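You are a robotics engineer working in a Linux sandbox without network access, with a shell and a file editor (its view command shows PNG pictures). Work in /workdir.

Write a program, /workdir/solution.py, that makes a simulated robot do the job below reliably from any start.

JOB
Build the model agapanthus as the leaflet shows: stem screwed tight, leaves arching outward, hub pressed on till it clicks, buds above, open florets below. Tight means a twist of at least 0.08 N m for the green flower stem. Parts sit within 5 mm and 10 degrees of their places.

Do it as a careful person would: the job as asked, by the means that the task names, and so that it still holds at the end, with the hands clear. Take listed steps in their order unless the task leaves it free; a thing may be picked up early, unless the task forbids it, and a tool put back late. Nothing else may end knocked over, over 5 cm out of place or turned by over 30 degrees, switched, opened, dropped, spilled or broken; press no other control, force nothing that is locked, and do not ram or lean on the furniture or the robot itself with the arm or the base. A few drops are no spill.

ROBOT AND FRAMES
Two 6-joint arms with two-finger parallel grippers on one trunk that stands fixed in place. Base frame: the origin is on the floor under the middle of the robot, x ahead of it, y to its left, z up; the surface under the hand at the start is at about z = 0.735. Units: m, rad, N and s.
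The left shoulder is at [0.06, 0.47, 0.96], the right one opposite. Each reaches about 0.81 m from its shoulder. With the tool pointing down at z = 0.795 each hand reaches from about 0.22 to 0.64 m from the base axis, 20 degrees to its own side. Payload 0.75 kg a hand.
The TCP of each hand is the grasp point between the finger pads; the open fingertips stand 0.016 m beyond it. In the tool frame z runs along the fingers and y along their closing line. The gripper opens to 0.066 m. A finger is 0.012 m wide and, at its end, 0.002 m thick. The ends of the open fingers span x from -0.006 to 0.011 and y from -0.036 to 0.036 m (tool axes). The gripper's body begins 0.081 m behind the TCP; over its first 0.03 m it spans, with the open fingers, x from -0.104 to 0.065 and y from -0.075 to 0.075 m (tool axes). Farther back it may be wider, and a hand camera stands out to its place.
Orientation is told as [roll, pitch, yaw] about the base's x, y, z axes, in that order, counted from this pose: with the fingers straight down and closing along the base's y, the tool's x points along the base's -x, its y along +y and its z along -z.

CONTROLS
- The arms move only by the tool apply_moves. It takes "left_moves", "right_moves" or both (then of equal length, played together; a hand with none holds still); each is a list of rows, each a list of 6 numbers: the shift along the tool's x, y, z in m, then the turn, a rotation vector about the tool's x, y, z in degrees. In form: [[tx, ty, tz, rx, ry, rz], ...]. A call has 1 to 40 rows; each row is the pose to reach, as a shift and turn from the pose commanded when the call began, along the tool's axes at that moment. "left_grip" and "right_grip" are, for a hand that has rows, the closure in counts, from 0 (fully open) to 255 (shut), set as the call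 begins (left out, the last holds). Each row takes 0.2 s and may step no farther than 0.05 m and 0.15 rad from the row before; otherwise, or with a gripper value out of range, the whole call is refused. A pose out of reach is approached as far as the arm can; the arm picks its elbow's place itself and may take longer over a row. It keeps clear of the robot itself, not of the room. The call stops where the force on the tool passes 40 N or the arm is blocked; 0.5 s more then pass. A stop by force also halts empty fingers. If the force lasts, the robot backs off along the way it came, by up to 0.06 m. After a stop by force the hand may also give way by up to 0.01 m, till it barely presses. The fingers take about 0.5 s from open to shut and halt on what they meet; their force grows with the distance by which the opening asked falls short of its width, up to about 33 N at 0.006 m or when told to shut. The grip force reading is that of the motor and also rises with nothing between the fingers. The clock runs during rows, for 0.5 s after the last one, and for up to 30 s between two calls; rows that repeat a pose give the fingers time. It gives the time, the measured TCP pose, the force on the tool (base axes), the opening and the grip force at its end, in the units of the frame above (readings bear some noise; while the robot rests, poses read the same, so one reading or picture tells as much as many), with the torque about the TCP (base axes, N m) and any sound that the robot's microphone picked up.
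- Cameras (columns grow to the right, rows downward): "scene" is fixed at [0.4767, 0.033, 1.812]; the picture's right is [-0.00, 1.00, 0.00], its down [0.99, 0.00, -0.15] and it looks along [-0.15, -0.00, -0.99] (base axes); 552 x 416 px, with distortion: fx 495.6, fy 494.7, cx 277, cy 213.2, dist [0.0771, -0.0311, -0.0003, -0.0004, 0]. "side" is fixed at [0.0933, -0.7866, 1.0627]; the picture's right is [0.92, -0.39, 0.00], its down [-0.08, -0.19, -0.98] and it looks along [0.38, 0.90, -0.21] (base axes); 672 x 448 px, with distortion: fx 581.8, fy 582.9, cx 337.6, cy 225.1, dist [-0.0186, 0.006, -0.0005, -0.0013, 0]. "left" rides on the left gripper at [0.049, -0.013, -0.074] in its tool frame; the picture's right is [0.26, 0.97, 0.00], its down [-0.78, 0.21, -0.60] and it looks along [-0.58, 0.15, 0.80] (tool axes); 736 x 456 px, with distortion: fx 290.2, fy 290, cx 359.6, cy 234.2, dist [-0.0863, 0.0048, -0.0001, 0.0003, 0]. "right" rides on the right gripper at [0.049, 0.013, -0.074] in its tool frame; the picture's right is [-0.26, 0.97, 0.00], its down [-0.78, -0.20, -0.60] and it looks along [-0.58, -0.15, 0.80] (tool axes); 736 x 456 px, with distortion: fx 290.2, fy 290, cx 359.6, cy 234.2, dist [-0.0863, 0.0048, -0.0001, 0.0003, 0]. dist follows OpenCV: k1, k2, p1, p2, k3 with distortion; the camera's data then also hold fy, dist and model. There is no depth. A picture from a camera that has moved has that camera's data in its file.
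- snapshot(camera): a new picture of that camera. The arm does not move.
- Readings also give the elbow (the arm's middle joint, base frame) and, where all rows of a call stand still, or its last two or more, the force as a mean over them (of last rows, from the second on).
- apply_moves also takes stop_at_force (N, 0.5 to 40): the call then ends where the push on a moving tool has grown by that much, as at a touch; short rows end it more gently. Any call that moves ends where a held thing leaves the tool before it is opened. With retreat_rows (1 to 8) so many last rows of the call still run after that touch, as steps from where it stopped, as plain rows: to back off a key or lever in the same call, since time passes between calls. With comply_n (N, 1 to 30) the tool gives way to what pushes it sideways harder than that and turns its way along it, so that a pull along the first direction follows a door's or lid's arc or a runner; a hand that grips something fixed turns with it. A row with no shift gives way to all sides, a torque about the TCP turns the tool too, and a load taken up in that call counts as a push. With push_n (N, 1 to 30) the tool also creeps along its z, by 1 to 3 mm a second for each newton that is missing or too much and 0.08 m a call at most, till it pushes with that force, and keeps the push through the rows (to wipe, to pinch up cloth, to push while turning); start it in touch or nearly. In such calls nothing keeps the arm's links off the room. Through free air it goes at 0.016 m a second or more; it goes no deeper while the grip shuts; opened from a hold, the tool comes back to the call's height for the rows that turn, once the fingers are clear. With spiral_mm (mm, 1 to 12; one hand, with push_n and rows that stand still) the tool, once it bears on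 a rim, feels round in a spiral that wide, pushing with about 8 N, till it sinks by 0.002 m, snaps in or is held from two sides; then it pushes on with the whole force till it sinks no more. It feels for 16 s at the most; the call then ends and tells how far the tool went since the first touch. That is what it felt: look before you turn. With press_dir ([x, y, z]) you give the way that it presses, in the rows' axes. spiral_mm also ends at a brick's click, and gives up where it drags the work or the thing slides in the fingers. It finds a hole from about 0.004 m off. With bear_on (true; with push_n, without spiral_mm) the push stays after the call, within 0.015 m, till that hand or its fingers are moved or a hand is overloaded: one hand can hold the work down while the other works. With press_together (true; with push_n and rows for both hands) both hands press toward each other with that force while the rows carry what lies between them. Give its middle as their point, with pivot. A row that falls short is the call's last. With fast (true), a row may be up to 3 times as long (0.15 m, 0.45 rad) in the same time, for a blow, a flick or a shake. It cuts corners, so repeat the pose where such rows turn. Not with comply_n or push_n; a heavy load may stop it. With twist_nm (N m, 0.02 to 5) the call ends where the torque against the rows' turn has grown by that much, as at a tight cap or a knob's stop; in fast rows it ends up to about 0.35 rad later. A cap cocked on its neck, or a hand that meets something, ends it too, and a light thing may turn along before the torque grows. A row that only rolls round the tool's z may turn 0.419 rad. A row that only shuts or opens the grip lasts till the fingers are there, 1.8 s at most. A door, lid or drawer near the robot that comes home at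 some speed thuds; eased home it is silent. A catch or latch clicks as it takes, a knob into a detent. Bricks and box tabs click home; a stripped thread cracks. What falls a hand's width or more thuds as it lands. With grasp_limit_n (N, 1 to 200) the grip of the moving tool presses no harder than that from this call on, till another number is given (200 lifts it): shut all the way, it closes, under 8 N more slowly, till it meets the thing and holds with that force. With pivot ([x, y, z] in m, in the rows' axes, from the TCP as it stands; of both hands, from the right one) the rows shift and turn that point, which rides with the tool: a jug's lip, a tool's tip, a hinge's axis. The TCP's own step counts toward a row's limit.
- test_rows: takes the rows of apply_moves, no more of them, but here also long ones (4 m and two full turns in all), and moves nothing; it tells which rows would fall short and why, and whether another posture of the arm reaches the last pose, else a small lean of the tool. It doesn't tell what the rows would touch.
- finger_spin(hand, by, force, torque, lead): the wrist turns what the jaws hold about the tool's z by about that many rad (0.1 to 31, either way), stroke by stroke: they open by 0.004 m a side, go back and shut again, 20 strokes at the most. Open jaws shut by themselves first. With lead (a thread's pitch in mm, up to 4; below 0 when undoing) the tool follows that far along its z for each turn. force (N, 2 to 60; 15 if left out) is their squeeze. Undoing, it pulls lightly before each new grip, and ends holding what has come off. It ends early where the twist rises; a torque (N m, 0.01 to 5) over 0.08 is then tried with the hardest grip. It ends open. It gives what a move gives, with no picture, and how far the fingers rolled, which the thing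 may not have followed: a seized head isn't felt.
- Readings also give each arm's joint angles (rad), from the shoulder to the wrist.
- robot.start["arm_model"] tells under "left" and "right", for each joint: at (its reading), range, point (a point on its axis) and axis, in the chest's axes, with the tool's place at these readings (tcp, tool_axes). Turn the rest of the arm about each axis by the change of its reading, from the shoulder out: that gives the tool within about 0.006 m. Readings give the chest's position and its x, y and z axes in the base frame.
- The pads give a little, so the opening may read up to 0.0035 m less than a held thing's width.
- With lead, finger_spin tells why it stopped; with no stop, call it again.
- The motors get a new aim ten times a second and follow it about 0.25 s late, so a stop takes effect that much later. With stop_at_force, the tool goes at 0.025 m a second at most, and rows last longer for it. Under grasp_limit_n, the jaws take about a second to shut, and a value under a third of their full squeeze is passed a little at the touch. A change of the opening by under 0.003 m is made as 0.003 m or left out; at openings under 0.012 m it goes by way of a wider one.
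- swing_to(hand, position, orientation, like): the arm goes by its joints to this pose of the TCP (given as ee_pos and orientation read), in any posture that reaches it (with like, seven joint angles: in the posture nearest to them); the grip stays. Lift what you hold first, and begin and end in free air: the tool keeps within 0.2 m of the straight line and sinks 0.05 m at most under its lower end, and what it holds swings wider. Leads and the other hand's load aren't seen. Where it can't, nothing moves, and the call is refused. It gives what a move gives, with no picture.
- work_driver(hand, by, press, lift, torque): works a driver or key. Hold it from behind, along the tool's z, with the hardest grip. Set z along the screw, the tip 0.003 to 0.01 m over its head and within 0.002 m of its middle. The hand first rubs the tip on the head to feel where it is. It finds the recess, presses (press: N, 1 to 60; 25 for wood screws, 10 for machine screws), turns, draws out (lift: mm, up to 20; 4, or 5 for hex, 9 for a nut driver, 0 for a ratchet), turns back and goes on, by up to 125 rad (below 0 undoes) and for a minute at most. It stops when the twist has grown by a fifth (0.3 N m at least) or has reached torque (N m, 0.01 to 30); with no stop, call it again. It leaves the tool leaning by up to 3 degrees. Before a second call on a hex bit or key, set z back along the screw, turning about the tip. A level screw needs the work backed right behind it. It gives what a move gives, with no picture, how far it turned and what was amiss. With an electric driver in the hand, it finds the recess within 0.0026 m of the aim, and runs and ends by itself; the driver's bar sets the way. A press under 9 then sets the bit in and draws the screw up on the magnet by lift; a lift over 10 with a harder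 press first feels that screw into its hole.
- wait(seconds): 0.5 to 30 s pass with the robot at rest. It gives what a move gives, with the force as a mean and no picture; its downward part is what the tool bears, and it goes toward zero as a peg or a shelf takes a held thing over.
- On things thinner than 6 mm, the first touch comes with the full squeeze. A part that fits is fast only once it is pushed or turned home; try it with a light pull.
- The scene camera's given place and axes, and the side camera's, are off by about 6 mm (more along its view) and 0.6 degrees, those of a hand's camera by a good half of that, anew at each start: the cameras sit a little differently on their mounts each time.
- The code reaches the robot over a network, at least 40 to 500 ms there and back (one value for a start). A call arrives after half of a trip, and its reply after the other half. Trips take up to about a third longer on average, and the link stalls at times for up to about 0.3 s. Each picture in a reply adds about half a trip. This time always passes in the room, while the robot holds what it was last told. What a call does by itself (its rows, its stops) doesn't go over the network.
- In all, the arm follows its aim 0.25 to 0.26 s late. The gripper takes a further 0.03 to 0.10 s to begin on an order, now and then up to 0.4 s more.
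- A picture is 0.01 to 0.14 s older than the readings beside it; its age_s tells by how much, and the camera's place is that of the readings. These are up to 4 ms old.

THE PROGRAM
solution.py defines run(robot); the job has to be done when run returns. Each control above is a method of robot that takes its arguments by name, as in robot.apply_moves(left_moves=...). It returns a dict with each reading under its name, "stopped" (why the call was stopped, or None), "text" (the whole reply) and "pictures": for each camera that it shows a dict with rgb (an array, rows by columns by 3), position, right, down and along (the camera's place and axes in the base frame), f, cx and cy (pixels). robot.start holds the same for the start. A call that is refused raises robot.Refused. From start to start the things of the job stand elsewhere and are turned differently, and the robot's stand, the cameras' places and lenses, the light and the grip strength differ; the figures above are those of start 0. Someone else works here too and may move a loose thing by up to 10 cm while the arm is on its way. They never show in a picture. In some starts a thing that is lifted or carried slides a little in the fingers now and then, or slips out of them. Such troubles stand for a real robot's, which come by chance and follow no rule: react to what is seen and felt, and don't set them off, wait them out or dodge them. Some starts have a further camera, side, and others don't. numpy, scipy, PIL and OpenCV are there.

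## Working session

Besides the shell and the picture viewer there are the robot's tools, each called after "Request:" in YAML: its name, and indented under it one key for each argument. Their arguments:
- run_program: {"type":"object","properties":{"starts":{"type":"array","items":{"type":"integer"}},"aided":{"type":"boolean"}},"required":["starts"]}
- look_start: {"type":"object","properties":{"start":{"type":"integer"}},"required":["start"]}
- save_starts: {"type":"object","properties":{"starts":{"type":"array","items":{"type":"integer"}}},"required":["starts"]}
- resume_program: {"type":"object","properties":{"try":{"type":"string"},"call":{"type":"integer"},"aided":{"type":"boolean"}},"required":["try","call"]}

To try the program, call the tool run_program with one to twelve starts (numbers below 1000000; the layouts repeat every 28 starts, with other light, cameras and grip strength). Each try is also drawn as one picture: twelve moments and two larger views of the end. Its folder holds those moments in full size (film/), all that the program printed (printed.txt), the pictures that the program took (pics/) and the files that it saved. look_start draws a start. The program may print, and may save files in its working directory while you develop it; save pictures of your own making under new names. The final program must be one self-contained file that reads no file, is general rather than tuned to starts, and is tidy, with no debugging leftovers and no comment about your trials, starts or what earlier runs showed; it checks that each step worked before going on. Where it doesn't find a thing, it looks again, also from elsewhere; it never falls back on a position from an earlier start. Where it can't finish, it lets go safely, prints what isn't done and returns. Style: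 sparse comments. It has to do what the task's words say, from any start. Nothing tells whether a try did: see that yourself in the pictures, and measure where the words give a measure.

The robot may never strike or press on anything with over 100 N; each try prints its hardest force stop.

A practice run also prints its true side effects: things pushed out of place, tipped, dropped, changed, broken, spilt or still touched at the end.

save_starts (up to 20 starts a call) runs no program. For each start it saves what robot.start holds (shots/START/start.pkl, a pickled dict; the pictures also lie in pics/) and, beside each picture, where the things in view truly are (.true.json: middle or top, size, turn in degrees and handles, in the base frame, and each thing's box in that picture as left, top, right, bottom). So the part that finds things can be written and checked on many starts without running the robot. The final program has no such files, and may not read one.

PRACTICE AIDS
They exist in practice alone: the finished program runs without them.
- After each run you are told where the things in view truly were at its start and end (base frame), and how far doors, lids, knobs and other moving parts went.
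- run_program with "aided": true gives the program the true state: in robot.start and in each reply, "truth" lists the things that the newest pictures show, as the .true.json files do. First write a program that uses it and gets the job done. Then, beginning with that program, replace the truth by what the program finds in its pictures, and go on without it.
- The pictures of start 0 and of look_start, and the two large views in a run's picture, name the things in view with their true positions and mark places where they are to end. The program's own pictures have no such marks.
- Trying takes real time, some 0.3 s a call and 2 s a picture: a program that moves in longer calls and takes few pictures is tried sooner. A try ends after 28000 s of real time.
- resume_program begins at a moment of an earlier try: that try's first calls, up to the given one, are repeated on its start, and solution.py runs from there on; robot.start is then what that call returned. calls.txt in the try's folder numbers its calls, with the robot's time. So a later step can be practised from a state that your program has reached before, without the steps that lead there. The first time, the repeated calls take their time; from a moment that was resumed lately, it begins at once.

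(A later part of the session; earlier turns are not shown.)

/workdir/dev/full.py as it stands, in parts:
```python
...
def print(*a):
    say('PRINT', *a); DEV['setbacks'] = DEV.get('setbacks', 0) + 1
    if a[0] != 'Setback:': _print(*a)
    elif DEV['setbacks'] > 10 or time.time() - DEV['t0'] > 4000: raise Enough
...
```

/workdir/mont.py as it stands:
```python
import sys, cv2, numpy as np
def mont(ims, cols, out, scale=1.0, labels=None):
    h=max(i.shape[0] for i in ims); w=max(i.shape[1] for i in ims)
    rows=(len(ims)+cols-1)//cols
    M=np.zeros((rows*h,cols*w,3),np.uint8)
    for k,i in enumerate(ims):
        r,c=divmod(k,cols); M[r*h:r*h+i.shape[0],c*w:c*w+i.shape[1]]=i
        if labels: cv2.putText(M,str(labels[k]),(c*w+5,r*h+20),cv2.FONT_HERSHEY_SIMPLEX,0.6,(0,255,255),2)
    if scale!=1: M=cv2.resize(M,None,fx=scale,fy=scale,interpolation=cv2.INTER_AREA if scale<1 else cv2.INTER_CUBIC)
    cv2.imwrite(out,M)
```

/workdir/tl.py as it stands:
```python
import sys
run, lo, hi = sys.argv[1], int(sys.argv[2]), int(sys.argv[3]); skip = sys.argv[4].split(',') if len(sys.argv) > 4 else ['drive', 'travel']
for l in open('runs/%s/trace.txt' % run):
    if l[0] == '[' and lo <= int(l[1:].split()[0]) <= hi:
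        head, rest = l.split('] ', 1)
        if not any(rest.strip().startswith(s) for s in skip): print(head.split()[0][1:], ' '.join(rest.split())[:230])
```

Request:
run_program:
  starts: [0,2,5,7,8,9,12,14]
  aided: true

```text
start 0: the program ran to its end; ended at 1956 s after 1375 calls; force stops 0; side effects: none; picture: runs/033_start0/film.png
truly, at the start (base frame, m): stone plinth middle [0.5, 0.041, 0.761], turned -113.0 degrees; strap leaf middle [0.375, -0.302, 0.786], turned -90.0 degrees; strap leaf middle [0.425, -0.302, 0.786], turned -90.0 degrees; strap leaf middle [0.475, -0.302, 0.786], turned -90.0 degrees; strap leaf middle [0.525, -0.302, 0.786], turned -90.0 degrees; purple bud middle [0.388, 0.398, 0.778], turned -88.0 degrees; purple bud middle [0.389, 0.333, 0.778], turned -88.0 degrees; purple bud middle [0.391, 0.268, 0.778], turned -88.0 degrees; purple bud middle [0.393, 0.203, 0.778], turned -88.0 degrees; purple bud middle [0.458, 0.4, 0.778], turned -88.0 degrees; purple bud middle [0.459, 0.335, 0.778], turned -88.0 degrees; open blue floret middle [0.321, 0.105, 0.745], turned 54.0 degrees; open blue floret middle [0.264, 0.162, 0.739], turned 114.0 degrees; open blue floret middle [0.414, 0.444, 0.745], turned 82.0 degrees; open blue floret middle [0.569, 0.178, 0.745], turned -66.0 degrees; open blue floret middle [0.573, 0.242, 0.745], turned 173.0 degrees
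truly, at the end (base frame, m): stone plinth middle [0.354, -0.032, 0.761], turned -112.0 degrees; strap leaf middle [0.418, -0.057, 0.804], turned -22.0 degrees; strap leaf middle [0.38, 0.032, 0.804], turned 68.0 degrees; strap leaf middle [0.329, -0.096, 0.804], turned -112.0 degrees; strap leaf middle [0.29, -0.005, 0.804], turned 158.0 degrees; purple bud middle [0.364, -0.06, 0.98], turned -105.0 degrees; purple bud middle [0.331, -0.05, 0.98], turned -31.0 degrees; purple bud middle [0.33, -0.015, 0.98], turned -133.0 degrees; purple bud middle [0.352, -0.034, 0.989], turned -70.0 degrees; purple bud middle [0.384, -0.033, 0.98], turned -19.0 degrees; purple bud middle [0.363, -0.003, 0.98], turned -141.0 degrees; open blue floret middle [0.394, -0.007, 0.958], turned -19.0 degrees; open blue floret middle [0.39, -0.062, 0.958], turned 170.0 degrees; open blue floret middle [0.343, 0.013, 0.958], turned 26.0 degrees; open blue floret middle [0.308, -0.028, 0.958], turned 41.0 degrees; open blue floret middle [0.337, -0.075, 0.958], turned -37.0 degrees
The agapanthus is built.

start 2: the program ran to its end; ended at 2370 s after 1506 calls; force stops 0; side effects: model floret on the floor; picture: runs/033_start2/film.png
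truly, at the start (base frame, m): stone plinth middle [0.399, 0.139, 0.761], turned -73.0 degrees; strap leaf middle [0.325, -0.152, 0.786], turned -90.0 degrees; strap leaf middle [0.375, -0.152, 0.786], turned -90.0 degrees; strap leaf middle [0.425, -0.152, 0.786], turned -90.0 degrees; strap leaf middle [0.475, -0.152, 0.786], turned -90.0 degrees; purple bud middle [0.33, 0.548, 0.778], turned -90.0 degrees; purple bud middle [0.33, 0.483, 0.778], turned -90.0 degrees; purple bud middle [0.33, 0.418, 0.778], turned -90.0 degrees; purple bud middle [0.33, 0.353, 0.778], turned -90.0 degrees; purple bud middle [0.4, 0.548, 0.778], turned -90.0 degrees; purple bud middle [0.4, 0.483, 0.778], turned -90.0 degrees; open blue floret middle [0.257, 0.234, 0.745], turned 12.0 degrees; open blue floret middle [0.517, -0.005, 0.745], turned -170.0 degrees; open blue floret middle [0.652, 0.454, 0.745], turned -58.0 degrees; open blue floret middle [0.326, 0.615, 0.745], turned -61.0 degrees; open blue floret middle [0.424, 0.298, 0.745], turned 59.0 degrees
truly, at the end (base frame, m): 
DEV STOP

start 5: the program ran to its end; ended at 1729 s after 1091 calls; force stops 0; side effects: none; picture: runs/033_start5/film.png
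truly, at the start (base frame, m): stone plinth middle [0.454, -0.05, 0.761], turned -56.0 degrees; strap leaf middle [0.375, -0.352, 0.786], turned -90.0 degrees; strap leaf middle [0.425, -0.352, 0.786], turned -90.0 degrees; strap leaf middle [0.475, -0.352, 0.786], turned -90.0 degrees; strap leaf middle [0.525, -0.352, 0.786], turned -90.0 degrees; purple bud middle [0.38, 0.348, 0.778], turned -90.0 degrees; purple bud middle [0.38, 0.283, 0.778], turned -90.0 degrees; purple bud middle [0.38, 0.218, 0.778], turned -90.0 degrees; purple bud middle [0.38, 0.153, 0.778], turned -90.0 degrees; purple bud middle [0.45, 0.348, 0.778], turned -90.0 degrees; purple bud middle [0.45, 0.283, 0.778], turned -90.0 degrees; open blue floret middle [0.311, 0.088, 0.745], turned 19.0 degrees; open blue floret middle [0.637, 0.286, 0.745], turned 6.0 degrees; open blue floret middle [0.339, 0.352, 0.745], turned -154.0 degrees; open blue floret middle [0.66, 0.333, 0.745], turned 140.0 degrees; open blue floret middle [0.303, 0.22, 0.745], turned 9.0 degrees
truly, at the end (base frame, m): stone plinth middle [0.376, -0.063, 0.761], turned -65.0 degrees; strap leaf middle [0.439, -0.034, 0.804], turned 25.0 degrees; strap leaf middle [0.405, -0.126, 0.804], turned -65.0 degrees; strap leaf middle [0.347, 0.0, 0.804], turned 115.0 degrees; strap leaf middle [0.313, -0.092, 0.804], turned -155.0 degrees; purple bud middle [0.403, -0.074, 0.98], turned -78.0 degrees; purple bud middle [0.347, -0.066, 0.98], turned 163.0 degrees; purple bud middle [0.359, -0.039, 0.98], turned -123.0 degrees; purple bud middle [0.373, -0.065, 0.989], turned -5.0 degrees; purple bud middle [0.375, -0.093, 0.98], turned -9.0 degrees; purple bud middle [0.397, -0.041, 0.979], turned -67.0 degrees;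 open blue floret middle [0.382, -0.017, 0.958], turned 53.0 degrees; open blue floret middle [0.333, -0.044, 0.958], turned 15.0 degrees; open blue floret middle [0.399, -0.103, 0.958], turned 13.0 degrees; open blue floret middle [0.345, -0.098, 0.958], turned 78.0 degrees; open blue floret middle [0.421, -0.055, 0.958], turned -19.0 degrees
The agapanthus is built.

start 7: the program ran to its end; ended at 1639 s after 1099 calls; force stops 0; side effects: none; picture: runs/033_start7/film.png
truly, at the start (base frame, m): stone plinth middle [0.496, -0.018, 0.761], turned -86.0 degrees; strap leaf middle [0.377, -0.335, 0.786], turned -96.0 degrees; strap leaf middle [0.426, -0.34, 0.786], turned -96.0 degrees; strap leaf middle [0.476, -0.345, 0.786], turned -96.0 degrees; strap leaf middle [0.526, -0.35, 0.786], turned -96.0 degrees; purple bud middle [0.38, 0.348, 0.778], turned -90.0 degrees; purple bud middle [0.38, 0.283, 0.778], turned -90.0 degrees; purple bud middle [0.38, 0.218, 0.778], turned -90.0 degrees; purple bud middle [0.38, 0.153, 0.778], turned -90.0 degrees; purple bud middle [0.45, 0.348, 0.778], turned -90.0 degrees; purple bud middle [0.45, 0.283, 0.778], turned -90.0 degrees; open blue floret middle [0.659, 0.356, 0.745], turned -31.0 degrees; open blue floret middle [0.512, 0.418, 0.745], turned 70.0 degrees; open blue floret middle [0.497, 0.113, 0.76], turned 5.0 degrees; open blue floret middle [0.336, 0.311, 0.745], turned -29.0 degrees; open blue floret middle [0.373, 0.025, 0.745], turned -141.0 degrees
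truly, at the end (base frame, m): stone plinth middle [0.361, -0.068, 0.761], turned -98.0 degrees; strap leaf middle [0.37, 0.0, 0.804], turned 82.0 degrees; strap leaf middle [0.351, -0.137, 0.804], turned -98.0 degrees; strap leaf middle [0.292, -0.059, 0.804], turned 172.0 degrees; strap leaf middle [0.429, -0.078, 0.804], turned -8.0 degrees; purple bud middle [0.36, -0.098, 0.98], turned -9.0 degrees; purple bud middle [0.349, -0.041, 0.98], turned -117.0 degrees; purple bud middle [0.332, -0.071, 0.98], turned -158.0 degrees; purple bud middle [0.389, -0.08, 0.979], turned -119.0 degrees; purple bud middle [0.383, -0.048, 0.98], turned -148.0 degrees; purple bud middle [0.36, -0.071, 0.989], turned 113.0 degrees; open blue floret middle [0.318, -0.048, 0.958], turned 20.0 degrees; open blue floret middle [0.366, -0.022, 0.958], turned 36.0 degrees; open blue floret middle [0.406, -0.06, 0.958], turned -63.0 degrees; open blue floret middle [0.329, -0.102, 0.958], turned 17.0 degrees; open blue floret middle [0.383, -0.109, 0.958], turned 30.0 degrees
The agapanthus is built.

start 8: the program ran to its end; ended at 1597 s after 1072 calls; force stops 0; side effects: none; picture: runs/033_start8/film.png
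truly, at the start (base frame, m): stone plinth middle [0.482, -0.021, 0.761], turned -76.0 degrees; strap leaf middle [0.375, -0.352, 0.786], turned -90.0 degrees; strap leaf middle [0.425, -0.352, 0.786], turned -90.0 degrees; strap leaf middle [0.475, -0.352, 0.786], turned -90.0 degrees; strap leaf middle [0.525, -0.352, 0.786], turned -90.0 degrees; purple bud middle [0.38, 0.348, 0.778], turned -90.0 degrees; purple bud middle [0.38, 0.283, 0.778], turned -90.0 degrees; purple bud middle [0.38, 0.218, 0.778], turned -90.0 degrees; purple bud middle [0.38, 0.153, 0.778], turned -90.0 degrees; purple bud middle [0.45, 0.348, 0.778], turned -90.0 degrees; purple bud middle [0.45, 0.283, 0.778], turned -90.0 degrees; open blue floret middle [0.385, 0.049, 0.745], turned -68.0 degrees; open blue floret middle [0.669, 0.271, 0.745], turned -143.0 degrees; open blue floret middle [0.353, 0.427, 0.745], turned 108.0 degrees; open blue floret middle [0.328, 0.28, 0.745], turned -135.0 degrees; open blue floret middle [0.55, 0.46, 0.737], turned 7.0 degrees
truly, at the end (base frame, m): stone plinth middle [0.38, -0.094, 0.761], turned -79.0 degrees; strap leaf middle [0.448, -0.081, 0.804], turned 11.0 degrees; strap leaf middle [0.394, -0.162, 0.804], turned -79.0 degrees; strap leaf middle [0.312, -0.107, 0.804], turned -169.0 degrees; strap leaf middle [0.367, -0.026, 0.804], turned 101.0 degrees; purple bud middle [0.374, -0.065, 0.979], turned -133.0 degrees; purple bud middle [0.402, -0.115, 0.979], turned -13.0 degrees; purple bud middle [0.351, -0.088, 0.98], turned -158.0 degrees; purple bud middle [0.382, -0.092, 0.989], turned 156.0 degrees; purple bud middle [0.366, -0.12, 0.98], turned -22.0 degrees; purple bud middle [0.406, -0.079, 0.98], turned 155.0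 degrees; open blue floret middle [0.426, -0.1, 0.958], turned -37.0 degrees; open blue floret middle [0.346, -0.063, 0.958], turned 45.0 degrees; open blue floret middle [0.4, -0.052, 0.958], turned -9.0 degrees; open blue floret middle [0.387, -0.14, 0.959], turned -33.0 degrees; open blue floret middle [0.34, -0.118, 0.958], turned 60.0 degrees
The agapanthus is built.

start 9: the program ran to its end; ended at 1985 s after 1150 calls; force stops 0; side effects: none; picture: runs/033_start9/film.png
truly, at the start (base frame, m): stone plinth middle [0.48, -0.003, 0.761], turned -77.0 degrees; strap leaf middle [0.375, -0.302, 0.786], turned -90.0 degrees; strap leaf middle [0.425, -0.302, 0.786], turned -90.0 degrees; strap leaf middle [0.475, -0.302, 0.786], turned -90.0 degrees; strap leaf middle [0.525, -0.302, 0.786], turned -90.0 degrees; purple bud middle [0.38, 0.398, 0.778], turned -90.0 degrees; purple bud middle [0.38, 0.333, 0.778], turned -90.0 degrees; purple bud middle [0.38, 0.268, 0.778], turned -90.0 degrees; purple bud middle [0.38, 0.203, 0.778], turned -90.0 degrees; purple bud middle [0.45, 0.398, 0.778], turned -90.0 degrees; purple bud middle [0.45, 0.333, 0.778], turned -90.0 degrees; open blue floret middle [0.58, 0.434, 0.745], turned 111.0 degrees; open blue floret middle [0.369, 0.073, 0.745], turned -62.0 degrees; open blue floret middle [0.273, 0.455, 0.741], turned 93.0 degrees; open blue floret middle [0.698, 0.33, 0.745], turned -36.0 degrees; open blue floret middle [0.326, 0.334, 0.745], turned -26.0 degrees
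truly, at the end (base frame, m): stone plinth middle [0.368, -0.076, 0.761], turned -81.0 degrees; strap leaf middle [0.436, -0.065, 0.804], turned 9.0 degrees; strap leaf middle [0.358, -0.008, 0.804], turned 99.0 degrees; strap leaf middle [0.3, -0.088, 0.804], turned -171.0 degrees; strap leaf middle [0.379, -0.145, 0.804], turned -81.0 degrees; purple bud middle [0.383, -0.102, 0.98], turned -48.0 degrees; purple bud middle [0.341, -0.065, 0.98], turned -139.0 degrees; purple bud middle [0.347, -0.098, 0.979], turned -19.0 degrees; purple bud middle [0.365, -0.075, 0.989], turned -21.0 degrees; purple bud middle [0.397, -0.07, 0.98], turned -45.0 degrees; purple bud middle [0.37, -0.047, 0.98], turned -112.0 degrees; open blue floret middle [0.4, -0.043, 0.958], turned -30.0 degrees; open blue floret middle [0.41, -0.096, 0.958], turned -76.0 degrees; open blue floret middle [0.348, -0.035, 0.958], turned 44.0 degrees; open blue floret middle [0.322, -0.083, 0.959], turned -3.0 degrees; open blue floret middle [0.361, -0.122, 0.958], turned 133.0 degrees
The agapanthus is built.

start 12: the program ran to its end; ended at 1468 s after 1040 calls; force stops 0; side effects: none; picture: runs/033_start12/film.png
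truly, at the start (base frame, m): stone plinth middle [0.453, 0.122, 0.761], turned -90.0 degrees; strap leaf middle [0.375, -0.202, 0.786], turned -90.0 degrees; strap leaf middle [0.425, -0.202, 0.786], turned -90.0 degrees; strap leaf middle [0.475, -0.202, 0.786], turned -90.0 degrees; strap leaf middle [0.525, -0.202, 0.786], turned -90.0 degrees; purple bud middle [0.38, 0.498, 0.778], turned -90.0 degrees; purple bud middle [0.38, 0.433, 0.778], turned -90.0 degrees; purple bud middle [0.38, 0.368, 0.778], turned -90.0 degrees; purple bud middle [0.38, 0.303, 0.778], turned -90.0 degrees; purple bud middle [0.45, 0.498, 0.778], turned -90.0 degrees; purple bud middle [0.45, 0.432, 0.778], turned -90.0 degrees; open blue floret middle [0.363, 0.611, 0.736], turned -17.0 degrees; open blue floret middle [0.506, -0.012, 0.745], turned -95.0 degrees; open blue floret middle [0.393, 0.256, 0.745], turned 59.0 degrees; open blue floret middle [0.264, 0.363, 0.739], turned 95.0 degrees; open blue floret middle [0.555, 0.219, 0.745], turned -85.0 degrees
truly, at the end (base frame, m): stone plinth middle [0.352, 0.089, 0.761], turned -92.0 degrees; strap leaf middle [0.421, 0.087, 0.804], turned -2.0 degrees; strap leaf middle [0.354, 0.158, 0.804], turned 88.0 degrees; strap leaf middle [0.35, 0.02, 0.804], turned -92.0 degrees; strap leaf middle [0.283, 0.092, 0.804], turned 178.0 degrees; purple bud middle [0.337, 0.115, 0.98], turned -143.0 degrees; purple bud middle [0.323, 0.082, 0.98], turned -147.0 degrees; purple bud middle [0.371, 0.113, 0.979], turned -101.0 degrees; purple bud middle [0.353, 0.059, 0.979], turned -5.0 degrees; purple bud middle [0.355, 0.09, 0.989], turned -81.0 degrees; purple bud middle [0.381, 0.081, 0.98], turned -7.0 degrees; open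 blue floret middle [0.308, 0.104, 0.958], turned -97.0 degrees; open blue floret middle [0.378, 0.051, 0.958], turned -148.0 degrees; open blue floret middle [0.355, 0.135, 0.958], turned 59.0 degrees; open blue floret middle [0.324, 0.052, 0.958], turned 56.0 degrees; open blue floret middle [0.397, 0.102, 0.958], turned -14.0 degrees
The agapanthus is built.

start 14: the program ran to its end; ended at 1871 s after 1241 calls; force stops 1, the hardest at 50 N; side effects: none; picture: runs/033_start14/film.png
truly, at the start (base frame, m): stone plinth middle [0.465, 0.096, 0.761], turned -84.0 degrees; strap leaf middle [0.373, -0.197, 0.786], turned -92.0 degrees; strap leaf middle [0.423, -0.199, 0.786], turned -92.0 degrees; strap leaf middle [0.473, -0.201, 0.786], turned -92.0 degrees; strap leaf middle [0.523, -0.203, 0.786], turned -92.0 degrees; purple bud middle [0.38, 0.498, 0.778], turned -90.0 degrees; purple bud middle [0.38, 0.433, 0.778], turned -90.0 degrees; purple bud middle [0.38, 0.368, 0.778], turned -90.0 degrees; purple bud middle [0.38, 0.303, 0.778], turned -90.0 degrees; purple bud middle [0.45, 0.498, 0.778], turned -90.0 degrees; purple bud middle [0.45, 0.433, 0.778], turned -90.0 degrees; open blue floret middle [0.323, 0.135, 0.745], turned 158.0 degrees; open blue floret middle [0.329, 0.416, 0.745], turned -39.0 degrees; open blue floret middle [0.712, 0.435, 0.745], turned -87.0 degrees; open blue floret middle [0.583, 0.465, 0.745], turned 180.0 degrees; open blue floret middle [0.556, 0.361, 0.745], turned 177.0 degrees
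truly, at the end (base frame, m): stone plinth middle [0.386, 0.138, 0.761], turned -86.0 degrees; strap leaf middle [0.455, 0.143, 0.804], turned 4.0 degrees; strap leaf middle [0.381, 0.207, 0.804], turned 94.0 degrees; strap leaf middle [0.317, 0.133, 0.804], turned -176.0 degrees; strap leaf middle [0.392, 0.069, 0.804], turned -86.0 degrees; purple bud middle [0.384, 0.14, 0.989], turned -165.0 degrees; purple bud middle [0.37, 0.162, 0.98], turned -147.0 degrees; purple bud middle [0.357, 0.128, 0.979], turned -129.0 degrees; purple bud middle [0.389, 0.108, 0.979], turned -1.0 degrees; purple bud middle [0.4, 0.164, 0.98], turned -133.0 degrees; purple bud middle [0.413, 0.128, 0.98], turned 100.0 degrees; open blue floret middle [0.384, 0.185, 0.958], turned 63.0 degrees; open blue floret middle [0.429, 0.156, 0.958], turned -29.0 degrees; open blue floret middle [0.341, 0.148, 0.959], turned -88.0 degrees; open blue floret middle [0.415, 0.102, 0.958], turned 26.0 degrees; open blue floret middle [0.362, 0.099, 0.959], turned 120.0 degrees
The agapanthus is built.
```

```bash
cd /workdir; cp -r src src_033; for s in 0 2 5 7 8 9 12 14; do echo "== $s"; grep -h "PRINT\|SHOVE\|PUTDOWN\|FORGET" runs/033_start$s/trace.txt | cut -c1-150; done
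```

```text
== 0
[690 t998 w1686 c72] PRINT Setback: the bud is not where it should be
[955 t1375 w2371 c106] PRINT Setback: the hub is not where it should be
[1042 t1483 w2629 c114] PRINT Setback: the floret does not go into its seat
[1143 t1552 w2827 c120] PRINT Setback: the floret does not go into its seat
[1144 t1554 w2830 c120] PUTDOWN left
[1149 t1572 w2858 c121] FORGET floret [432.9 308.2 762.9] z[0.98 0.02 0.21] yaw 129
[1375 t1956 w3569 c150] PRINT The agapanthus is built.
== 2
[69 t191 w231 c20] PUTDOWN left
[73 t207 w253 c21] FORGET floret [370.2 395.6 762.5] z[ 0.9  -0.39  0.21] yaw 78
[94 t252 w302 c23] PUTDOWN left
[98 t266 w322 c24] FORGET floret [410.  436.9 762.7] z[0.97 0.09 0.21] yaw 57
[122 t316 w378 c28] PUTDOWN left
[126 t330 w403 c29] FORGET hub [440.2 508.4 769.3] z[0.59 0.69 0.42] yaw -18
[492 t975 w1401 c56] PRINT Setback: the leaf has shifted in the hand
[1300 t2109 w3465 c136] PRINT Setback: the floret does not go into its seat
[1425 t2220 w3757 c142] PRINT Setback: the floret does not go into its seat
[1426 t2222 w3759 c142] PUTDOWN left
[1430 t2239 w3784 c143] FORGET floret [388.3 464.2 764.9] z[0.95 0.23 0.2 ] yaw -114
[1506 t2369 w4004 c153] PRINT Setback: the floret is not where it should be
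== 5
[1091 t1728 w2852 c120] PRINT The agapanthus is built.
== 7
[70 t174 w221 c21] PUTDOWN left
[74 t186 w237 c22] FORGET floret [499.1 188.9 763.8] z[-0.85  0.48  0.2 ] yaw -108
[95 t220 w280 c25] PUTDOWN right
[100 t239 w309 c26] FORGET hub [ 334.3 -447.5  742.6] z[ 0.91 -0.16  0.39] yaw 86
[870 t1276 w1948 c98] PRINT Setback: the floret is not where it should be
[881 t1300 w1974 c100] FORGET floret [500.  187.5 760.1] z[-0.86  0.45  0.23] yaw -105
[1099 t1638 w2548 c129] PRINT The agapanthus is built.
== 8
[1072 t1597 w2567 c114] PRINT The agapanthus is built.
== 9
[68 t182 w240 c21] PUTDOWN left
[72 t197 w261 c22] FORGET hub [408.5 232.6 769.2] z[ 0.9  -0.15  0.41] yaw -77
[1065 t1781 w2994 c110] PRINT Setback: the floret is not where it should be
[1150 t1985 w3316 c126] PRINT The agapanthus is built.
== 12
[1040 t1468 w2508 c116] PRINT The agapanthus is built.
== 14
[66 t166 w218 c21] PUTDOWN left
[70 t178 w233 c22] FORGET floret [520.3 320.9 764.1] z[-0.88  0.44  0.21] yaw -120
[1013 t1476 w2377 c111] PRINT Setback: the floret is not where it should be
[1025 t1503 w2408 c112] FORGET floret [521.4 321.8 760.9] z[-0.87  0.44  0.21] yaw -120
[1157 t1710 w2766 c132] PRINT Setback: the left arm stopped: stopped in row 5 (left hand): the force on the tool passed its limit at 50 N (the reading
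[1241 t1871 w3017 c143] PRINT The agapanthus is built.
```

```bash
cd /workdir; python tl.py 033_start2 1170 1506 drive,travel,measure | cut -c1-130 | awk '{ if ($2=="sight") printf "[%s %s/%s/%s] ", $1,$4,$7,$9; else print }'; echo; python tl.py 033_start2 1490 1506 drive
```

```text
1171 CLOSEUPS [0.295 0.198 0.965] []
1171 confirm True 0.76 floret [306.2 157.3 943.9] z[-0.26 0.89 0.37] yaw 106
1171 HOLDS True floret [0.6 0.4 6.7]
1171 POINT floret12_1171
1171 TAKE floret [360.9 629. 736.7] z[-0.93 -0.29 0.21] yaw 83 left 5 0.8
1187 grip left 0.0115
1189 INSERT floret left 0.3
[1195 6.1/16.6/3.5] [1199 0.0/7.9/0.2] [1207 1.0/2.1/0.5] [1215 0.3/2.3/0.4] [1218 1.4/0.6/0.5] [1221 1.1/0.5/0.7] [1224 1.4/0.5/1.1] [1227 0.4/5.6/0.7] [1230 0.2/7.1/0.5] [1237 0.3/2.0/0.2] [1240 1.0/0.6/0.2] [1243 1.2/0.7/0.8] [1246 1.1/0.7/1.1] [1249 1.3/6.3/0.8] [1252 1.2/7.6/1.0] [1258 1.1/2.2/0.5] [1263 0.2/2.2/0.1] [1266 0.6/0.6/0.3] [1269 0.8/0.6/1.2] [1272 0.2/0.7/0.8] [1275 1.9/5.5/1.0] [1278 1.1/6.5/1.3] [1284 1.0/2.9/0.1] [1289 0.4/2.7/0.5] [1292 0.5/0.5/0.7] [1295 0.7/0.7/1.2] [1298 0.3/0.6/1.2] 1300 PRINT Setback: the floret does not go into its seat
1300 POINT recover_1300
1301 POINT floret12_1301
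1301 INSERT floret left 0.3
[1305 2.0/15.3/0.5] [1313 0.6/7.7/0.1] [1321 1.3/2.1/0.6] [1325 0.7/2.1/0.2] [1328 1.1/0.5/0.3] [1331 1.0/0.6/1.4] [1334 0.3/0.6/0.9] [1337 2.2/4.1/0.6] [1340 0.8/7.1/0.6] [1344 0.8/2.0/0.7] [1350 0.5/2.2/0.6] [1353 0.7/0.6/0.6] [1356 0.6/0.8/1.5] [1359 0.6/0.6/1.6] [1362 2.6/5.2/1.4] [1365 1.9/6.6/1.7] [1373 0.9/2.6/0.9] [1381 1.7/2.8/0.9] [1390 1.9/0.8/0.8] [1393 2.1/0.5/1.4] [1396 2.5/4.5/1.2] [1400 1.4/6.5/0.7] [1406 2.6/3.0/0.5] [1414 0.5/2.5/0.7] [1417 0.8/0.6/0.9] [1420 0.7/0.8/1.0] [1423 0.6/0.7/1.8] 1425 PRINT Setback: the floret does not go into its seat
1425 POINT recover_1425
1426 PUTDOWN left
1430 FORGET floret [388.3 464.2 764.9] z[0.95 0.23 0.2 ] yaw -114
1434 CLOSEUPS [0.434 0.475 0.765] ['floret']
1441 confirm True 0.98 bud board [401.4 453.7 734.9] z[ 0. -0. 1.] yaw 0
1441 confirm True 0.87 floret [386.2 462.2 761. ] z[0.96 0.18 0.21] yaw -117
1441 ADD floret [386.2 462.2 761. ] z[0.96 0.18 0.21] yaw -117
1441 POINT floret12_1441
1441 TAKE floret [386.2 462.2 761. ] z[0.96 0.18 0.21] yaw -117 left 5 0.3
1454 grip left 0.0112
1456 INSERT floret left 0.3
[1462 5.8/16.7/2.2] [1469 1.6/8.2/0.4] [1477 0.9/3.8/0.9] [1480 0.4/1.5/1.1] [1483 1.0/-3.3/0.5] [1486 2.6/-8.4/0.4] [1489 1.9/-12.4/0.2] [1492 1.9/-12.3/1.2] [1495 2.1/-12.6/0.1] 1499 CLOSEUPS [0.287 0.099 0.97 ] []
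1499 confirm False 0.02 floret [302.8 139. 946.6] z[-0.28 -0.88 0.38] yaw -109
1499 CLOSEUPS [0.289 0.097 0.965] []
1500 apply_moves {'heard': 'thud, thud, thud, thud'}
1506 confirm False 0.01 floret [303.1 138.9 946.6] z[-0.32 -0.87 0.38] yaw -109
1506 PRINT Setback: the floret is not where it should be

1492 measure [0.89 0.64] floret [52.1 0.2 21.7] z[-0.99 -0. -0.16] yaw -67 in left hub [306.3 150.7 912.3] z[0. 0. 1.] yaw -109
1492 sight aside 1.9 over mouth -12.3 turn 1.2
1495 measure [0.87 0.74] floret [52.3 0.2 20.9] z[-0.99 -0. -0.15] yaw -68 in left hub [306.7 150. 911.9] z[0. 0. 1.] yaw -109
1495 sight aside 2.1 over mouth -12.6 turn 0.1
1499 CLOSEUPS [0.287 0.099 0.97 ] []
1499 confirm False 0.02 floret [302.8 139. 946.6] z[-0.28 -0.88 0.38] yaw -109
1499 CLOSEUPS [0.289 0.097 0.965] []
1500 apply_moves {'heard': 'thud, thud, thud, thud'}
1500 travel left [ 1.76 0.35 1.78 -1.1 1.72 -0.19]
1503 travel left [ 1.26 0.21 1.24 -0.2 1.53 -2.68]
1505 travel left [ 0.75 -0.28 1.95 0.47 0.84 -2.18]
1506 confirm False 0.01 floret [303.1 138.9 946.6] z[-0.32 -0.87 0.38] yaw -109
1506 PRINT Setback: the floret is not where it should be
```

```bash
cd /workdir; cat fits.py; python fits.py 033_start2:1224,1359,1480,1495
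```

```text
# fits.py RUN:calls|slice ... -> overlays of the last fit at or before each call
import sys, glob, cv2, numpy as np
from mont import mont
ims, labels = [], []
for a in sys.argv[1:]:
    run, calls = a.split(':', 1); fs = sorted(glob.glob('runs/%s/f/*.jpg' % run)); N = lambda f: int(f.split('/')[-1][:4])
    fs = eval('fs[%s]' % calls) if ':' in calls else [[f for f in fs if N(f) <= n][-1] for n in eval('[%s]' % calls)]
    for f in fs:
        im = cv2.imread(f)
        for k in range(im.shape[1] // 480): ims.append(im[:, 480 * k:480 * k + 480]); labels.append('%s %d' % (run[9:], N(f)))
mont(ims, min(len(ims), 4), 'v/a.png', 1 if len(ims) < 4 else 0.75, labels)
```

View /workdir/v/a.png

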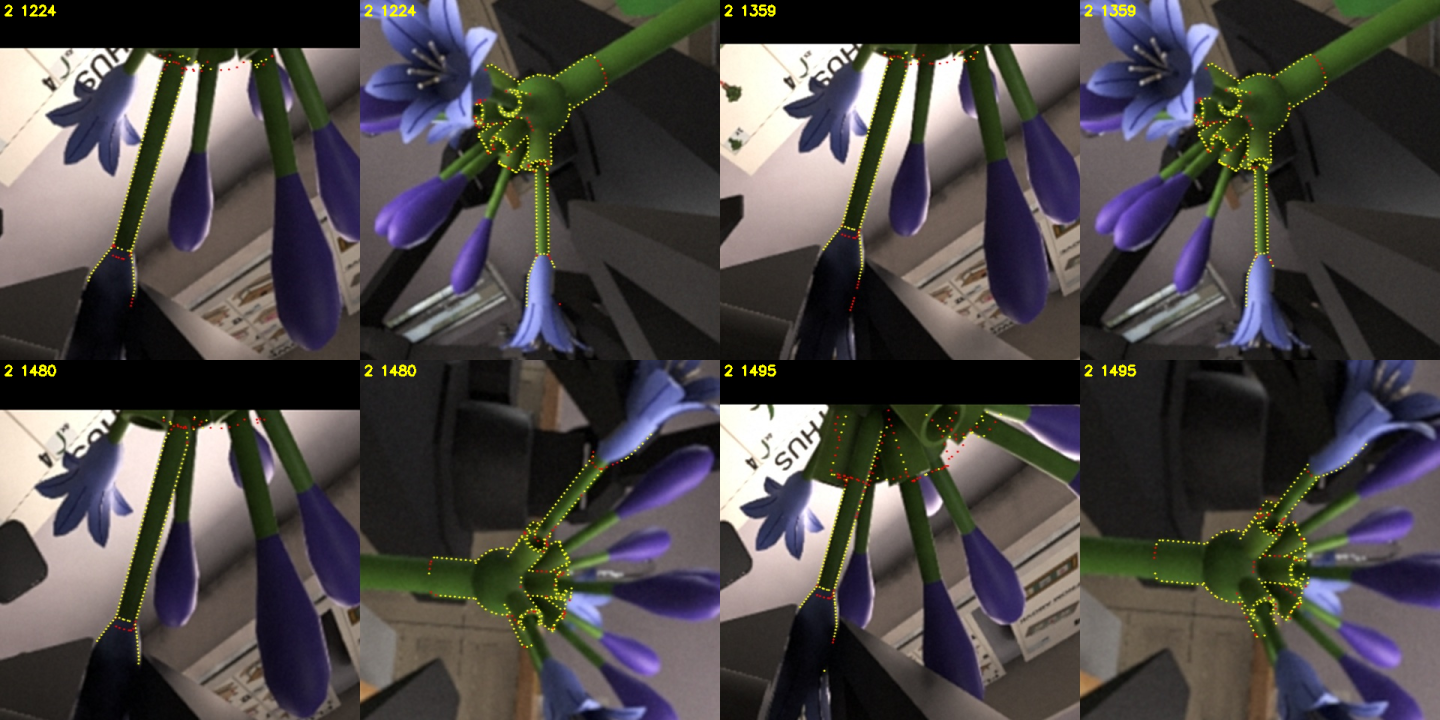

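```bash
cd /workdir; cat > st.py <<'E'
# st.py RUNPREFIX kind : per insertion: in-hand foot, tries, asides inside, base drift
import sys,glob,re,numpy as np
for run in sorted(glob.glob('runs/%s*'%sys.argv[1])):
    cur=None
    for l in open(run+'/trace.txt'):
        if '] INSERT '+sys.argv[2] in l: cur=dict(n=l.split()[0][1:],hand=l.split()[-2],s=[],b=[],f=None)
        elif cur and '] measure' in l and ' in ' in l and len(re.findall(r'yaw',l))==2:
            v=[np.array(x.split(),float) for x in re.findall(r'\[([-\d. ]+)\]',l)]; cur['f']=v[1]; cur['b'].append(v[3]); cur['a']=v[0]
        elif cur and '] sight' in l: w=l.split(); cur['s'].append((float(w[-6]),float(w[-3])))
        elif cur and ('HOLDS' in l or 'PRINT' in l or 'CLOSEUPS' in l):
            if cur['s']:
                s=np.array(cur['s']); b=np.array(cur['b'])
                print(run[9:],cur['n'],cur['hand'][0],'foot',cur['f'].round()[[0,2]],'sights',len(s),'in',s[s[:,1]<-2,0],'end',s[-1,1],'drift',np.ptp(b,axis=0).round(1),'z',b[-1,2],cur['a'],l.split('] ',1)[1][:14].strip())
            cur=None
E
python st.py 033 floret
```

```text
start0 850 l foot [56. 13.] sights 6 in [0.5 0.3 0.6] end -13.8 drift [0.7 0.8 0.2] z 909.2 [0.9  0.85] CLOSEUPS [ 0.4
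start0 899 r foot [55. 12.] sights 7 in [0.6 0.7 0.4 0.3] end -13.5 drift [0.2 0.6 0.7] z 909.9 [0.9  0.71] CLOSEUPS [ 0.3
start0 972 l foot [51. 31.] sights 17 in [2.3 3.3 2.4 3.2] end -3.5 drift [0.5 0.4 0.5] z 909.1 [0.81 0.88] PRINT Setback:
start0 1043 l foot [52. 28.] sights 20 in [2.3 2.6] end -2.3 drift [7.3 3.4 0.4] z 909.0 [0.82 0.87] PRINT Setback:
start0 1172 l foot [54. 21.] sights 6 in [0.4 0.4 0.5] end -12.7 drift [0.2 0.3 0.1] z 909.1 [0.84 0.77] CLOSEUPS [0.34
start0 1231 r foot [31. 14.] sights 7 in [0.3 0.3 0.5 0.8] end -14.0 drift [0.4 0.6 0.4] z 909.9 [0.74 0.85] CLOSEUPS [ 0.3
start0 1325 r foot [27. 26.] sights 7 in [1.1 0.1 0.4 0.5] end -13.1 drift [0.3 0.5 0.2] z 909.5 [0.78 0.79] CLOSEUPS [ 0.3
start12 814 l foot [54. 17.] sights 7 in [0.2 0.2 0.2 0.6] end -13.7 drift [0.4 0.7 0.3] z 909.2 [0.89 0.85] CLOSEUPS [0.40
start12 857 r foot [54. 26.] sights 6 in [0.4 0.3 0.3] end -13.9 drift [0.2 0.2 0.2] z 909.3 [0.87 0.82] CLOSEUPS [0.38
start12 898 l foot [44. 36.] sights 6 in [0.3 0.3 0.2] end -13.0 drift [0.6 0.3 0.3] z 909.7 [0.88 0.86] CLOSEUPS [0.35
start12 942 l foot [41. 32.] sights 7 in [0.7 0.7 0.6] end -13.9 drift [0.3 0.3 0.3] z 909.1 [0.81 0.89] CLOSEUPS [0.32
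start12 993 l foot [46. 36.] sights 6 in [0.5 0.6 0.5] end -12.8 drift [0.3 0.5 0.3] z 909.6 [0.88 0.85] CLOSEUPS [0.30
start14 914 l foot [52. 22.] sights 8 in [0.8 0.6 0.4 0.5] end -13.5 drift [0.6 0.6 1.4] z 908.7 [0.84 0.8 ] CLOSEUPS [0.43
start14 969 l foot [53. 26.] sights 7 in [0.8 0.6 0.6] end -13.8 drift [0.6 0.5 0.3] z 909.1 [0.9  0.91] CLOSEUPS [0.41
start14 1048 l foot [56. 13.] sights 7 in [0.9 0.3 0.4 0.8] end -13.3 drift [1.4 0.4 0.9] z 908.8 [0.67 0.8 ] CLOSEUPS [0.38
start14 1093 l foot [46. 34.] sights 11 in [2.2 0.7 0.6 0.5] end -13.8 drift [0.7 0.5 0.2] z 909.8 [0.77 0.85] CLOSEUPS [0.35
start14 1199 r foot [29. 23.] sights 6 in [0.7 0.4 1.6] end -12.8 drift [0.3 0.2 0.4] z 909.3 [0.77 0.82] CLOSEUPS [0.33
start2 1022 l foot [53. 18.] sights 11 in [0.9 0.5 0.4 0.1] end -13.9 drift [0.6 0.6 0.7] z 909.5 [0.84 0.77] CLOSEUPS [0.35
start2 1085 l foot [47. 35.] sights 8 in [1.  0.6 0.9 0.5] end -13.7 drift [0.7 2.3 1.1] z 910.9 [0.84 0.86] CLOSEUPS [0.35
start2 1138 l foot [53. 20.] sights 6 in [0.6 0.3 0.8] end -13.5 drift [1.3 0.6 1.3] z 909.2 [0.8  0.82] CLOSEUPS [0.29
start2 1189 l foot [53. 21.] sights 27 in [] end 0.6 drift [1.5 2.1 1.2] z 911.6 [0.9  0.79] PRINT Setback:
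start2 1301 l foot [52. 22.] sights 27 in [] end 0.7 drift [1.1 2.5 0.8] z 911.5 [0.87 0.82] PRINT Setback:
start2 1456 l foot [52. 21.] sights 9 in [1.  2.6 1.9 1.9 2.1] end -12.6 drift [1.7 2.1 1.1] z 911.9 [0.87 0.74] CLOSEUPS [0.28
start5 808 l foot [51. 18.] sights 7 in [1.1 0.4 0.2] end -13.8 drift [0.5 0.3 0.3] z 909.4 [0.93 0.76] CLOSEUPS [ 0.4
start5 874 r foot [32.  7.] sights 7 in [0.8 0.5 0.6 0.5] end -14.2 drift [0.3 0.6 0.3] z 909.3 [0.8  0.66] CLOSEUPS [ 0.3
start5 922 l foot [55.  9.] sights 16 in [1.1 0.4 0.5 0.4 0.3] end -13.3 drift [2.  0.6 1. ] z 909.1 [0.85 0.87] CLOSEUPS [ 0.3
start5 998 l foot [56. 17.] sights 7 in [0.5 0.5 0.3 0.3] end -13.6 drift [0.3 1.4 0.4] z 909.5 [0.83 0.81] CLOSEUPS [ 0.3
start5 1050 l foot [56. 10.] sights 7 in [1.5 0.8 0.4 0.5] end -13.5 drift [0.7 0.9 0.5] z 910.0 [0.86 0.78] CLOSEUPS [ 0.3
start7 831 l foot [52.  8.] sights 8 in [1.  0.4 0.5 0.5 0.4] end -12.7 drift [0.4 0.5 0.4] z 909.6 [0.88 0.72] CLOSEUPS [ 0.4
start7 919 r foot [32.  7.] sights 6 in [1.2 0.7 1. ] end -13.7 drift [1.5 0.6 0.4] z 909.3 [0.76 0.83] CLOSEUPS [ 0.3
start7 962 l foot [52. 18.] sights 6 in [0.2 0.5 0.8] end -13.5 drift [0.3 0.2 0.3] z 909.6 [0.75 0.85] CLOSEUPS [ 0.3
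start7 1006 l foot [43. 36.] sights 8 in [1.7 1.3 0.9 0.8] end -12.9 drift [0.4 0.5 0.5] z 909.9 [0.85 0.78] CLOSEUPS [ 0.3
start7 1056 l foot [53. 24.] sights 7 in [0.3 0.4 0.1 0.4] end -13.1 drift [0.3 0.3 0.3] z 910.2 [0.91 0.7 ] CLOSEUPS [ 0.3
start8 801 l foot [53.  7.] sights 7 in [1.  0.7 0.6] end -12.7 drift [0.3 0.4 0.3] z 909.3 [0.91 0.85] CLOSEUPS [ 0.4
start8 846 l foot [53. 20.] sights 6 in [0.8 0.4 0.5] end -13.0 drift [0.3 0.3 0.4] z 909.0 [0.85 0.79] CLOSEUPS [ 0.3
start8 910 r foot [31.  9.] sights 7 in [0.4 0.2 0.6 0.7] end -13.4 drift [1.  0.9 0.2] z 909.4 [0.72 0.83] CLOSEUPS [ 0.3
start8 962 l foot [46. 39.] sights 8 in [1.2 0.6 0.6 0.6] end -14.0 drift [0.5 0.2 0.1] z 909.1 [0.8  0.89] CLOSEUPS [ 0.3
start8 1018 l foot [46. 40.] sights 7 in [1.1 0.6 0.6 0.3] end -13.7 drift [0.4 0.4 0.4] z 909.7 [0.83 0.81] CLOSEUPS [ 0.3
start9 878 l foot [30.  2.] sights 7 in [0.4 0.4 0.4] end -13.6 drift [0.2 0.9 0.1] z 909.0 [0.66 0.81] CLOSEUPS [ 0.4
start9 929 l foot [54. 22.] sights 8 in [1.2 0.3 0.2 0.4 0.5] end -13.9 drift [0.3 0.4 0.5] z 909.2 [0.9  0.71] CLOSEUPS [ 0.4
start9 976 l foot [51. -8.] sights 6 in [0.5 0.9 0.9] end -12.8 drift [0.8 0.3 0.4] z 909.2 [0.86 0.75] CLOSEUPS [ 0.3
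start9 1023 l foot [46. 36.] sights 7 in [0.3 0.6 0.4] end -13.8 drift [0.5 0.4 0.3] z 909.0 [0.81 0.88] CLOSEUPS [ 0.3
start9 1103 l foot [48. 38.] sights 6 in [0.9 0.4 0.6] end -13.7 drift [0.2 0.3 0.2] z 909.4 [0.77 0.8 ] CLOSEUPS [ 0.3
```

```bash
cd /workdir; cat src/35_fit.py
```

```text
# ------------------------------------------------- fitting shapes to edges

def hidden(eye, X, blockers):
    """Which points X lie behind one of the (mesh, pose) pairs as seen from the eye."""
    covered = np.zeros(len(X), bool)
    for mesh, T in blockers:
        rays, origin = (X - eye) @ T[:3, :3], carry(inv(T), eye)
        middle, length = mesh.middle - origin, norm(rays, axis=1)
        nearest = rays * np.clip(rays @ middle / length ** 2, 0, 1)[:, None]
        test = np.nonzero(~covered & (norm(nearest - middle, axis=1) < mesh.radius))[0]
        if not len(test):
            continue
        corners = mesh.triangles - origin
        planes = np.cross(corners, np.roll(corners, -1, 1))
        volume = np.sum(planes[:, 0] * corners[:, 2], 1)
        planes, volume = planes[volume < 0].astype(np.float32), volume[volume < 0].astype(np.float32)
        short = (rays[test] * (1 - 0.001 / length[test, None])).astype(np.float32)
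        a, b, c = (short @ planes[:, k].T for k in range(3))
        covered[test] = ((a <= 0) & (b <= 0) & (c <= 0) & (a + b + c < volume)).any(1)
    return covered


class Outline:
    """Samples on the edges of a thing that a view should show, and the edges found across them."""

    def __init__(self, thing, view, blockers, rivals, reach):
        self.thing, self.view = thing, view
        mesh, T = thing.mesh, thing.seen_in(view)
        eye = carry(inv(T), view.T[:3, 3])
        facing = np.sum(mesh.normals * (eye - mesh.ends[:, :1]), 2) > 0
        rim = facing[:, 0] != facing[:, 1]
        edge = np.nonzero(rim | (mesh.sharp & facing[:, 0] & (reach <= 3)))[0]
        length = angle(mesh.ends[edge, 0] - eye, mesh.ends[edge, 1] - eye) * view.focal[0] + 1e-9
        total = np.cumsum(length)
        marks = np.arange(0.5, length.sum(), max(2.5, length.sum() / 700))
        k = np.searchsorted(total, marks)
        edge, share = edge[k], ((total[k] - marks) / length[k])[:, None]
        X = mesh.ends[edge, 0] * share + mesh.ends[edge, 1] * (1 - share)
        along = unit(mesh.ends[edge, 1] - mesh.ends[edge, 0])
        out = unit(np.cross(along, X - eye))
        out *= np.where(np.sum(out * mesh.normals[edge].sum(1), 1) < 0, -1, 1)[:, None]
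        uv = view.project(carry(T, X))
        across = unit(view.project(carry(T, X + 1e-4 * along)) - uv)[:, ::-1] * [1, -1]
        across *= np.where(np.sum(across * (view.project(carry(T, X + 1e-4 * out)) - uv), 1) < 0, -1, 1)[:, None]
        keep = np.nonzero(((uv > 4) & (uv < view.size - 5)).all(1))[0]
        keep = keep[~hidden(view.T[:3, 3], carry(T, (X + 1.5e-4 * out)[keep]), blockers)]
        self.X, self.uv, self.across = X[keep], uv[keep], across[keep]
        self.tones, self.rim = mesh.tones[edge[keep]], rim[edge[keep]]
        beside = self.X + 2.0 * out[keep] * norm(self.X - eye, axis=1, keepdims=True) / view.focal[0]
        self.border = self.rim & ~hidden(view.T[:3, 3], carry(T, eye + 4 * (beside - eye)), [(mesh, T)])
        self.weight = self.offset = self.strength = np.zeros(len(keep))
        if len(keep) >= 4:
            self.search(reach, rivals)

    def search(self, reach, rivals):
        """Looks for the edges. `rivals` holds, by hue, masks of the other things that might be mistaken for this one."""
        steps = np.arange(-reach - 3, reach + 4)
        line = self.uv[:, None] + steps[:, None] * self.across[:, None]
        aside = 0.8 * self.across[:, None, ::-1] * [1, -1]
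        image = self.view.rgb.astype(np.float32)
        colour = sum(cv2.remap(image, (line + k * aside).astype(np.float32), None, cv2.INTER_CUBIC,
                               borderMode=cv2.BORDER_REPLICATE) for k in (-1, 0, 1)) / 3
        change = colour[:, 2:] - colour[:, :-2]
        slope = norm(change, axis=2)
        before, here, after = slope[:, 1:-3], slope[:, 2:-2], slope[:, 3:-1]
        peak = (here > before) & (here >= after)
        place = steps[3:-3] + np.where(peak, 0.5 * (before - after) / np.minimum(before - 2 * here + after, -1e-6), 0)
        like, rival = np.zeros((2, *colour.shape[:2]))
        for tone in set(self.tones):
            some = self.tones == tone
            like[some] = 1.0 if tone == 'hole' else tint(colour[some], tone)
            rival[some] = self.view.at(rivals[tone], line[some]) if tone in rivals else 0
        inner, outer = np.maximum(like[:, 1:-5], like[:, 2:-4]), np.minimum(like[:, 5:-1], like[:, 6:])
        vivid = (self.border & np.isin(self.tones, (*HUES, 'wood', 'black')))[:, None]
        contrast = here / (0.12 * colour[:, 3:-3].mean(2) + 7)
        score = peak * ramp(contrast, 0.3, 2.0) ** 0.7 * inner * (1 - 0.7 * vivid * np.abs(outer - rival[:, :-6]))
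        dark = np.isin(self.tones, ('hole', 'black')) & self.rim
        score[dark] *= change[dark, 2:-2].sum(2) > 0
        shifts = grid(*[np.arange(-reach, reach + 1)] * 2) if reach > 3 else np.zeros((1, 2))
        shifts = shifts[norm(shifts, axis=1) <= reach]
        soft = ndimage.grey_dilation(score, structure=np.array([[-0.3, 0, -0.3]]))
        self.border &= ~rival[:, reach:reach + 6].any(1)
        sure = np.where(self.border | dark, 1.0, 0.4)
        rows = np.arange(len(score))
        votes = sure @ soft[rows[:, None], np.rint(self.across @ shifts.T).astype(int) + reach]
        common = self.across @ shifts[np.argmax(votes * (1 - 0.15 * norm(shifts, axis=1) / reach))]
        best = np.argmax(score / (1 + ((place - common[:, None]) / (0.8 + 0.25 * reach)) ** 2), 1)
        self.offset, self.strength = place[rows, best], score[rows, best]
        self.weight = self.strength * sure

    def misses(self):
        X = carry(self.thing.seen_in(self.view), self.X)
        return X, np.sum((self.view.project(X) - self.uv) * self.across, 1) - self.offset

    def tally(self):
        """How many samples of the outer contour lie on an edge, and how many there are."""
        counted = self.border | (self.tones == 'hole') & self.rim
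        return np.sum(counted & (self.strength > 0.12) & (np.abs(self.misses()[1]) < 1.3)), counted.sum()


def fit(rig, spreads, views, others, reaches=(10, 5, 3, 2), learn=False):
    """Moves things, and slightly the cameras, till their outlines lie on the pictures' edges.

    `spreads` maps each thing to how far it may be from its present pose. Returns each thing's outlines.
    """
    things = list(spreads)
    holders = [thing.holder for thing in things if thing.holder]
    stations = list(dict.fromkeys(view.stations[name] for view in views for name in [view.name] + holders))
    column = {item: 6 * k + np.arange(6) for k, item in enumerate(stations + things)}
    before = {thing: thing.T for thing in things}
    present = dict.fromkeys(things + list(others))
    rivals = {(view, thing): {hue: view.silhouettes([(t.mesh, t.seen_in(view)) for t in present if t is not thing], hue)
                              for hue in thing.kind.mesh.probes} for view in views for thing in things}
    for reach in reaches:
        outlines = []
        for view in views:
            blockers = [(t.mesh, t.seen_in(view)) for t in present]
            blockers += [(mesh, station.T @ T) for mesh, station, T in view.robot]
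            outlines += [Outline(thing, view, blockers, rivals[view, thing], reach) for thing in things]
        for scale in (0.6, 0.35, 0.25):
            H, g = np.zeros((6 * len(column),) * 2), np.zeros(6 * len(column))
            for line in outlines:
                view, thing = line.view, line.thing
                X, miss = line.misses()
                uv = view.project(X)
                pull = np.stack([np.sum((view.project(X + 1e-5 * e) - uv) * line.across, 1) for e in np.eye(3)], 1) / 1e-5

                def about(T, R=np.eye(3)):
                    return np.c_[np.cross(X - T[:3, 3], pull) @ R, pull @ R]

                J, at = [-about(view.T), about(thing.seen_in(view))], [column[view.station], column[thing]]
                if thing.holder:
                    hand = view.stations[thing.holder]
                    J[1:] = about(thing.seen_in(view), hand.tool[:3, :3]), about(hand.T)
                    at.append(column[hand])
                J, at = np.concatenate(J, 1), np.concatenate(at)
                weight = line.weight / (1 + (miss / (0.2 + scale * reach)) ** 2) ** 1.5
                np.add.at(H, np.ix_(at, at), J.T @ (J * weight[:, None]))
                np.add.at(g, at, J.T @ (miss * weight))
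            for thing in things:
                at, weight = column[thing], np.asarray(spreads[thing], float) ** -2
                H[at, at] += weight
                g[at] += weight * twist_to(before[thing], thing.T)
                if thing.kind.round:
                    H[np.ix_(at[:3], at[:3])] += 1e6 * np.outer(thing.T[:3, 2], thing.T[:3, 2])
            change = rig.step(stations, H, g, learn)
            for thing in things:
                thing.move(nudged(thing.T, change[column[thing]]), things)
    return {thing: [line for line in outlines if line.thing is thing] for thing in things}


def agreement(outlines):
    found, expected = np.sum([line.tally() for line in outlines], 0)
    return found / (expected + 6)
```

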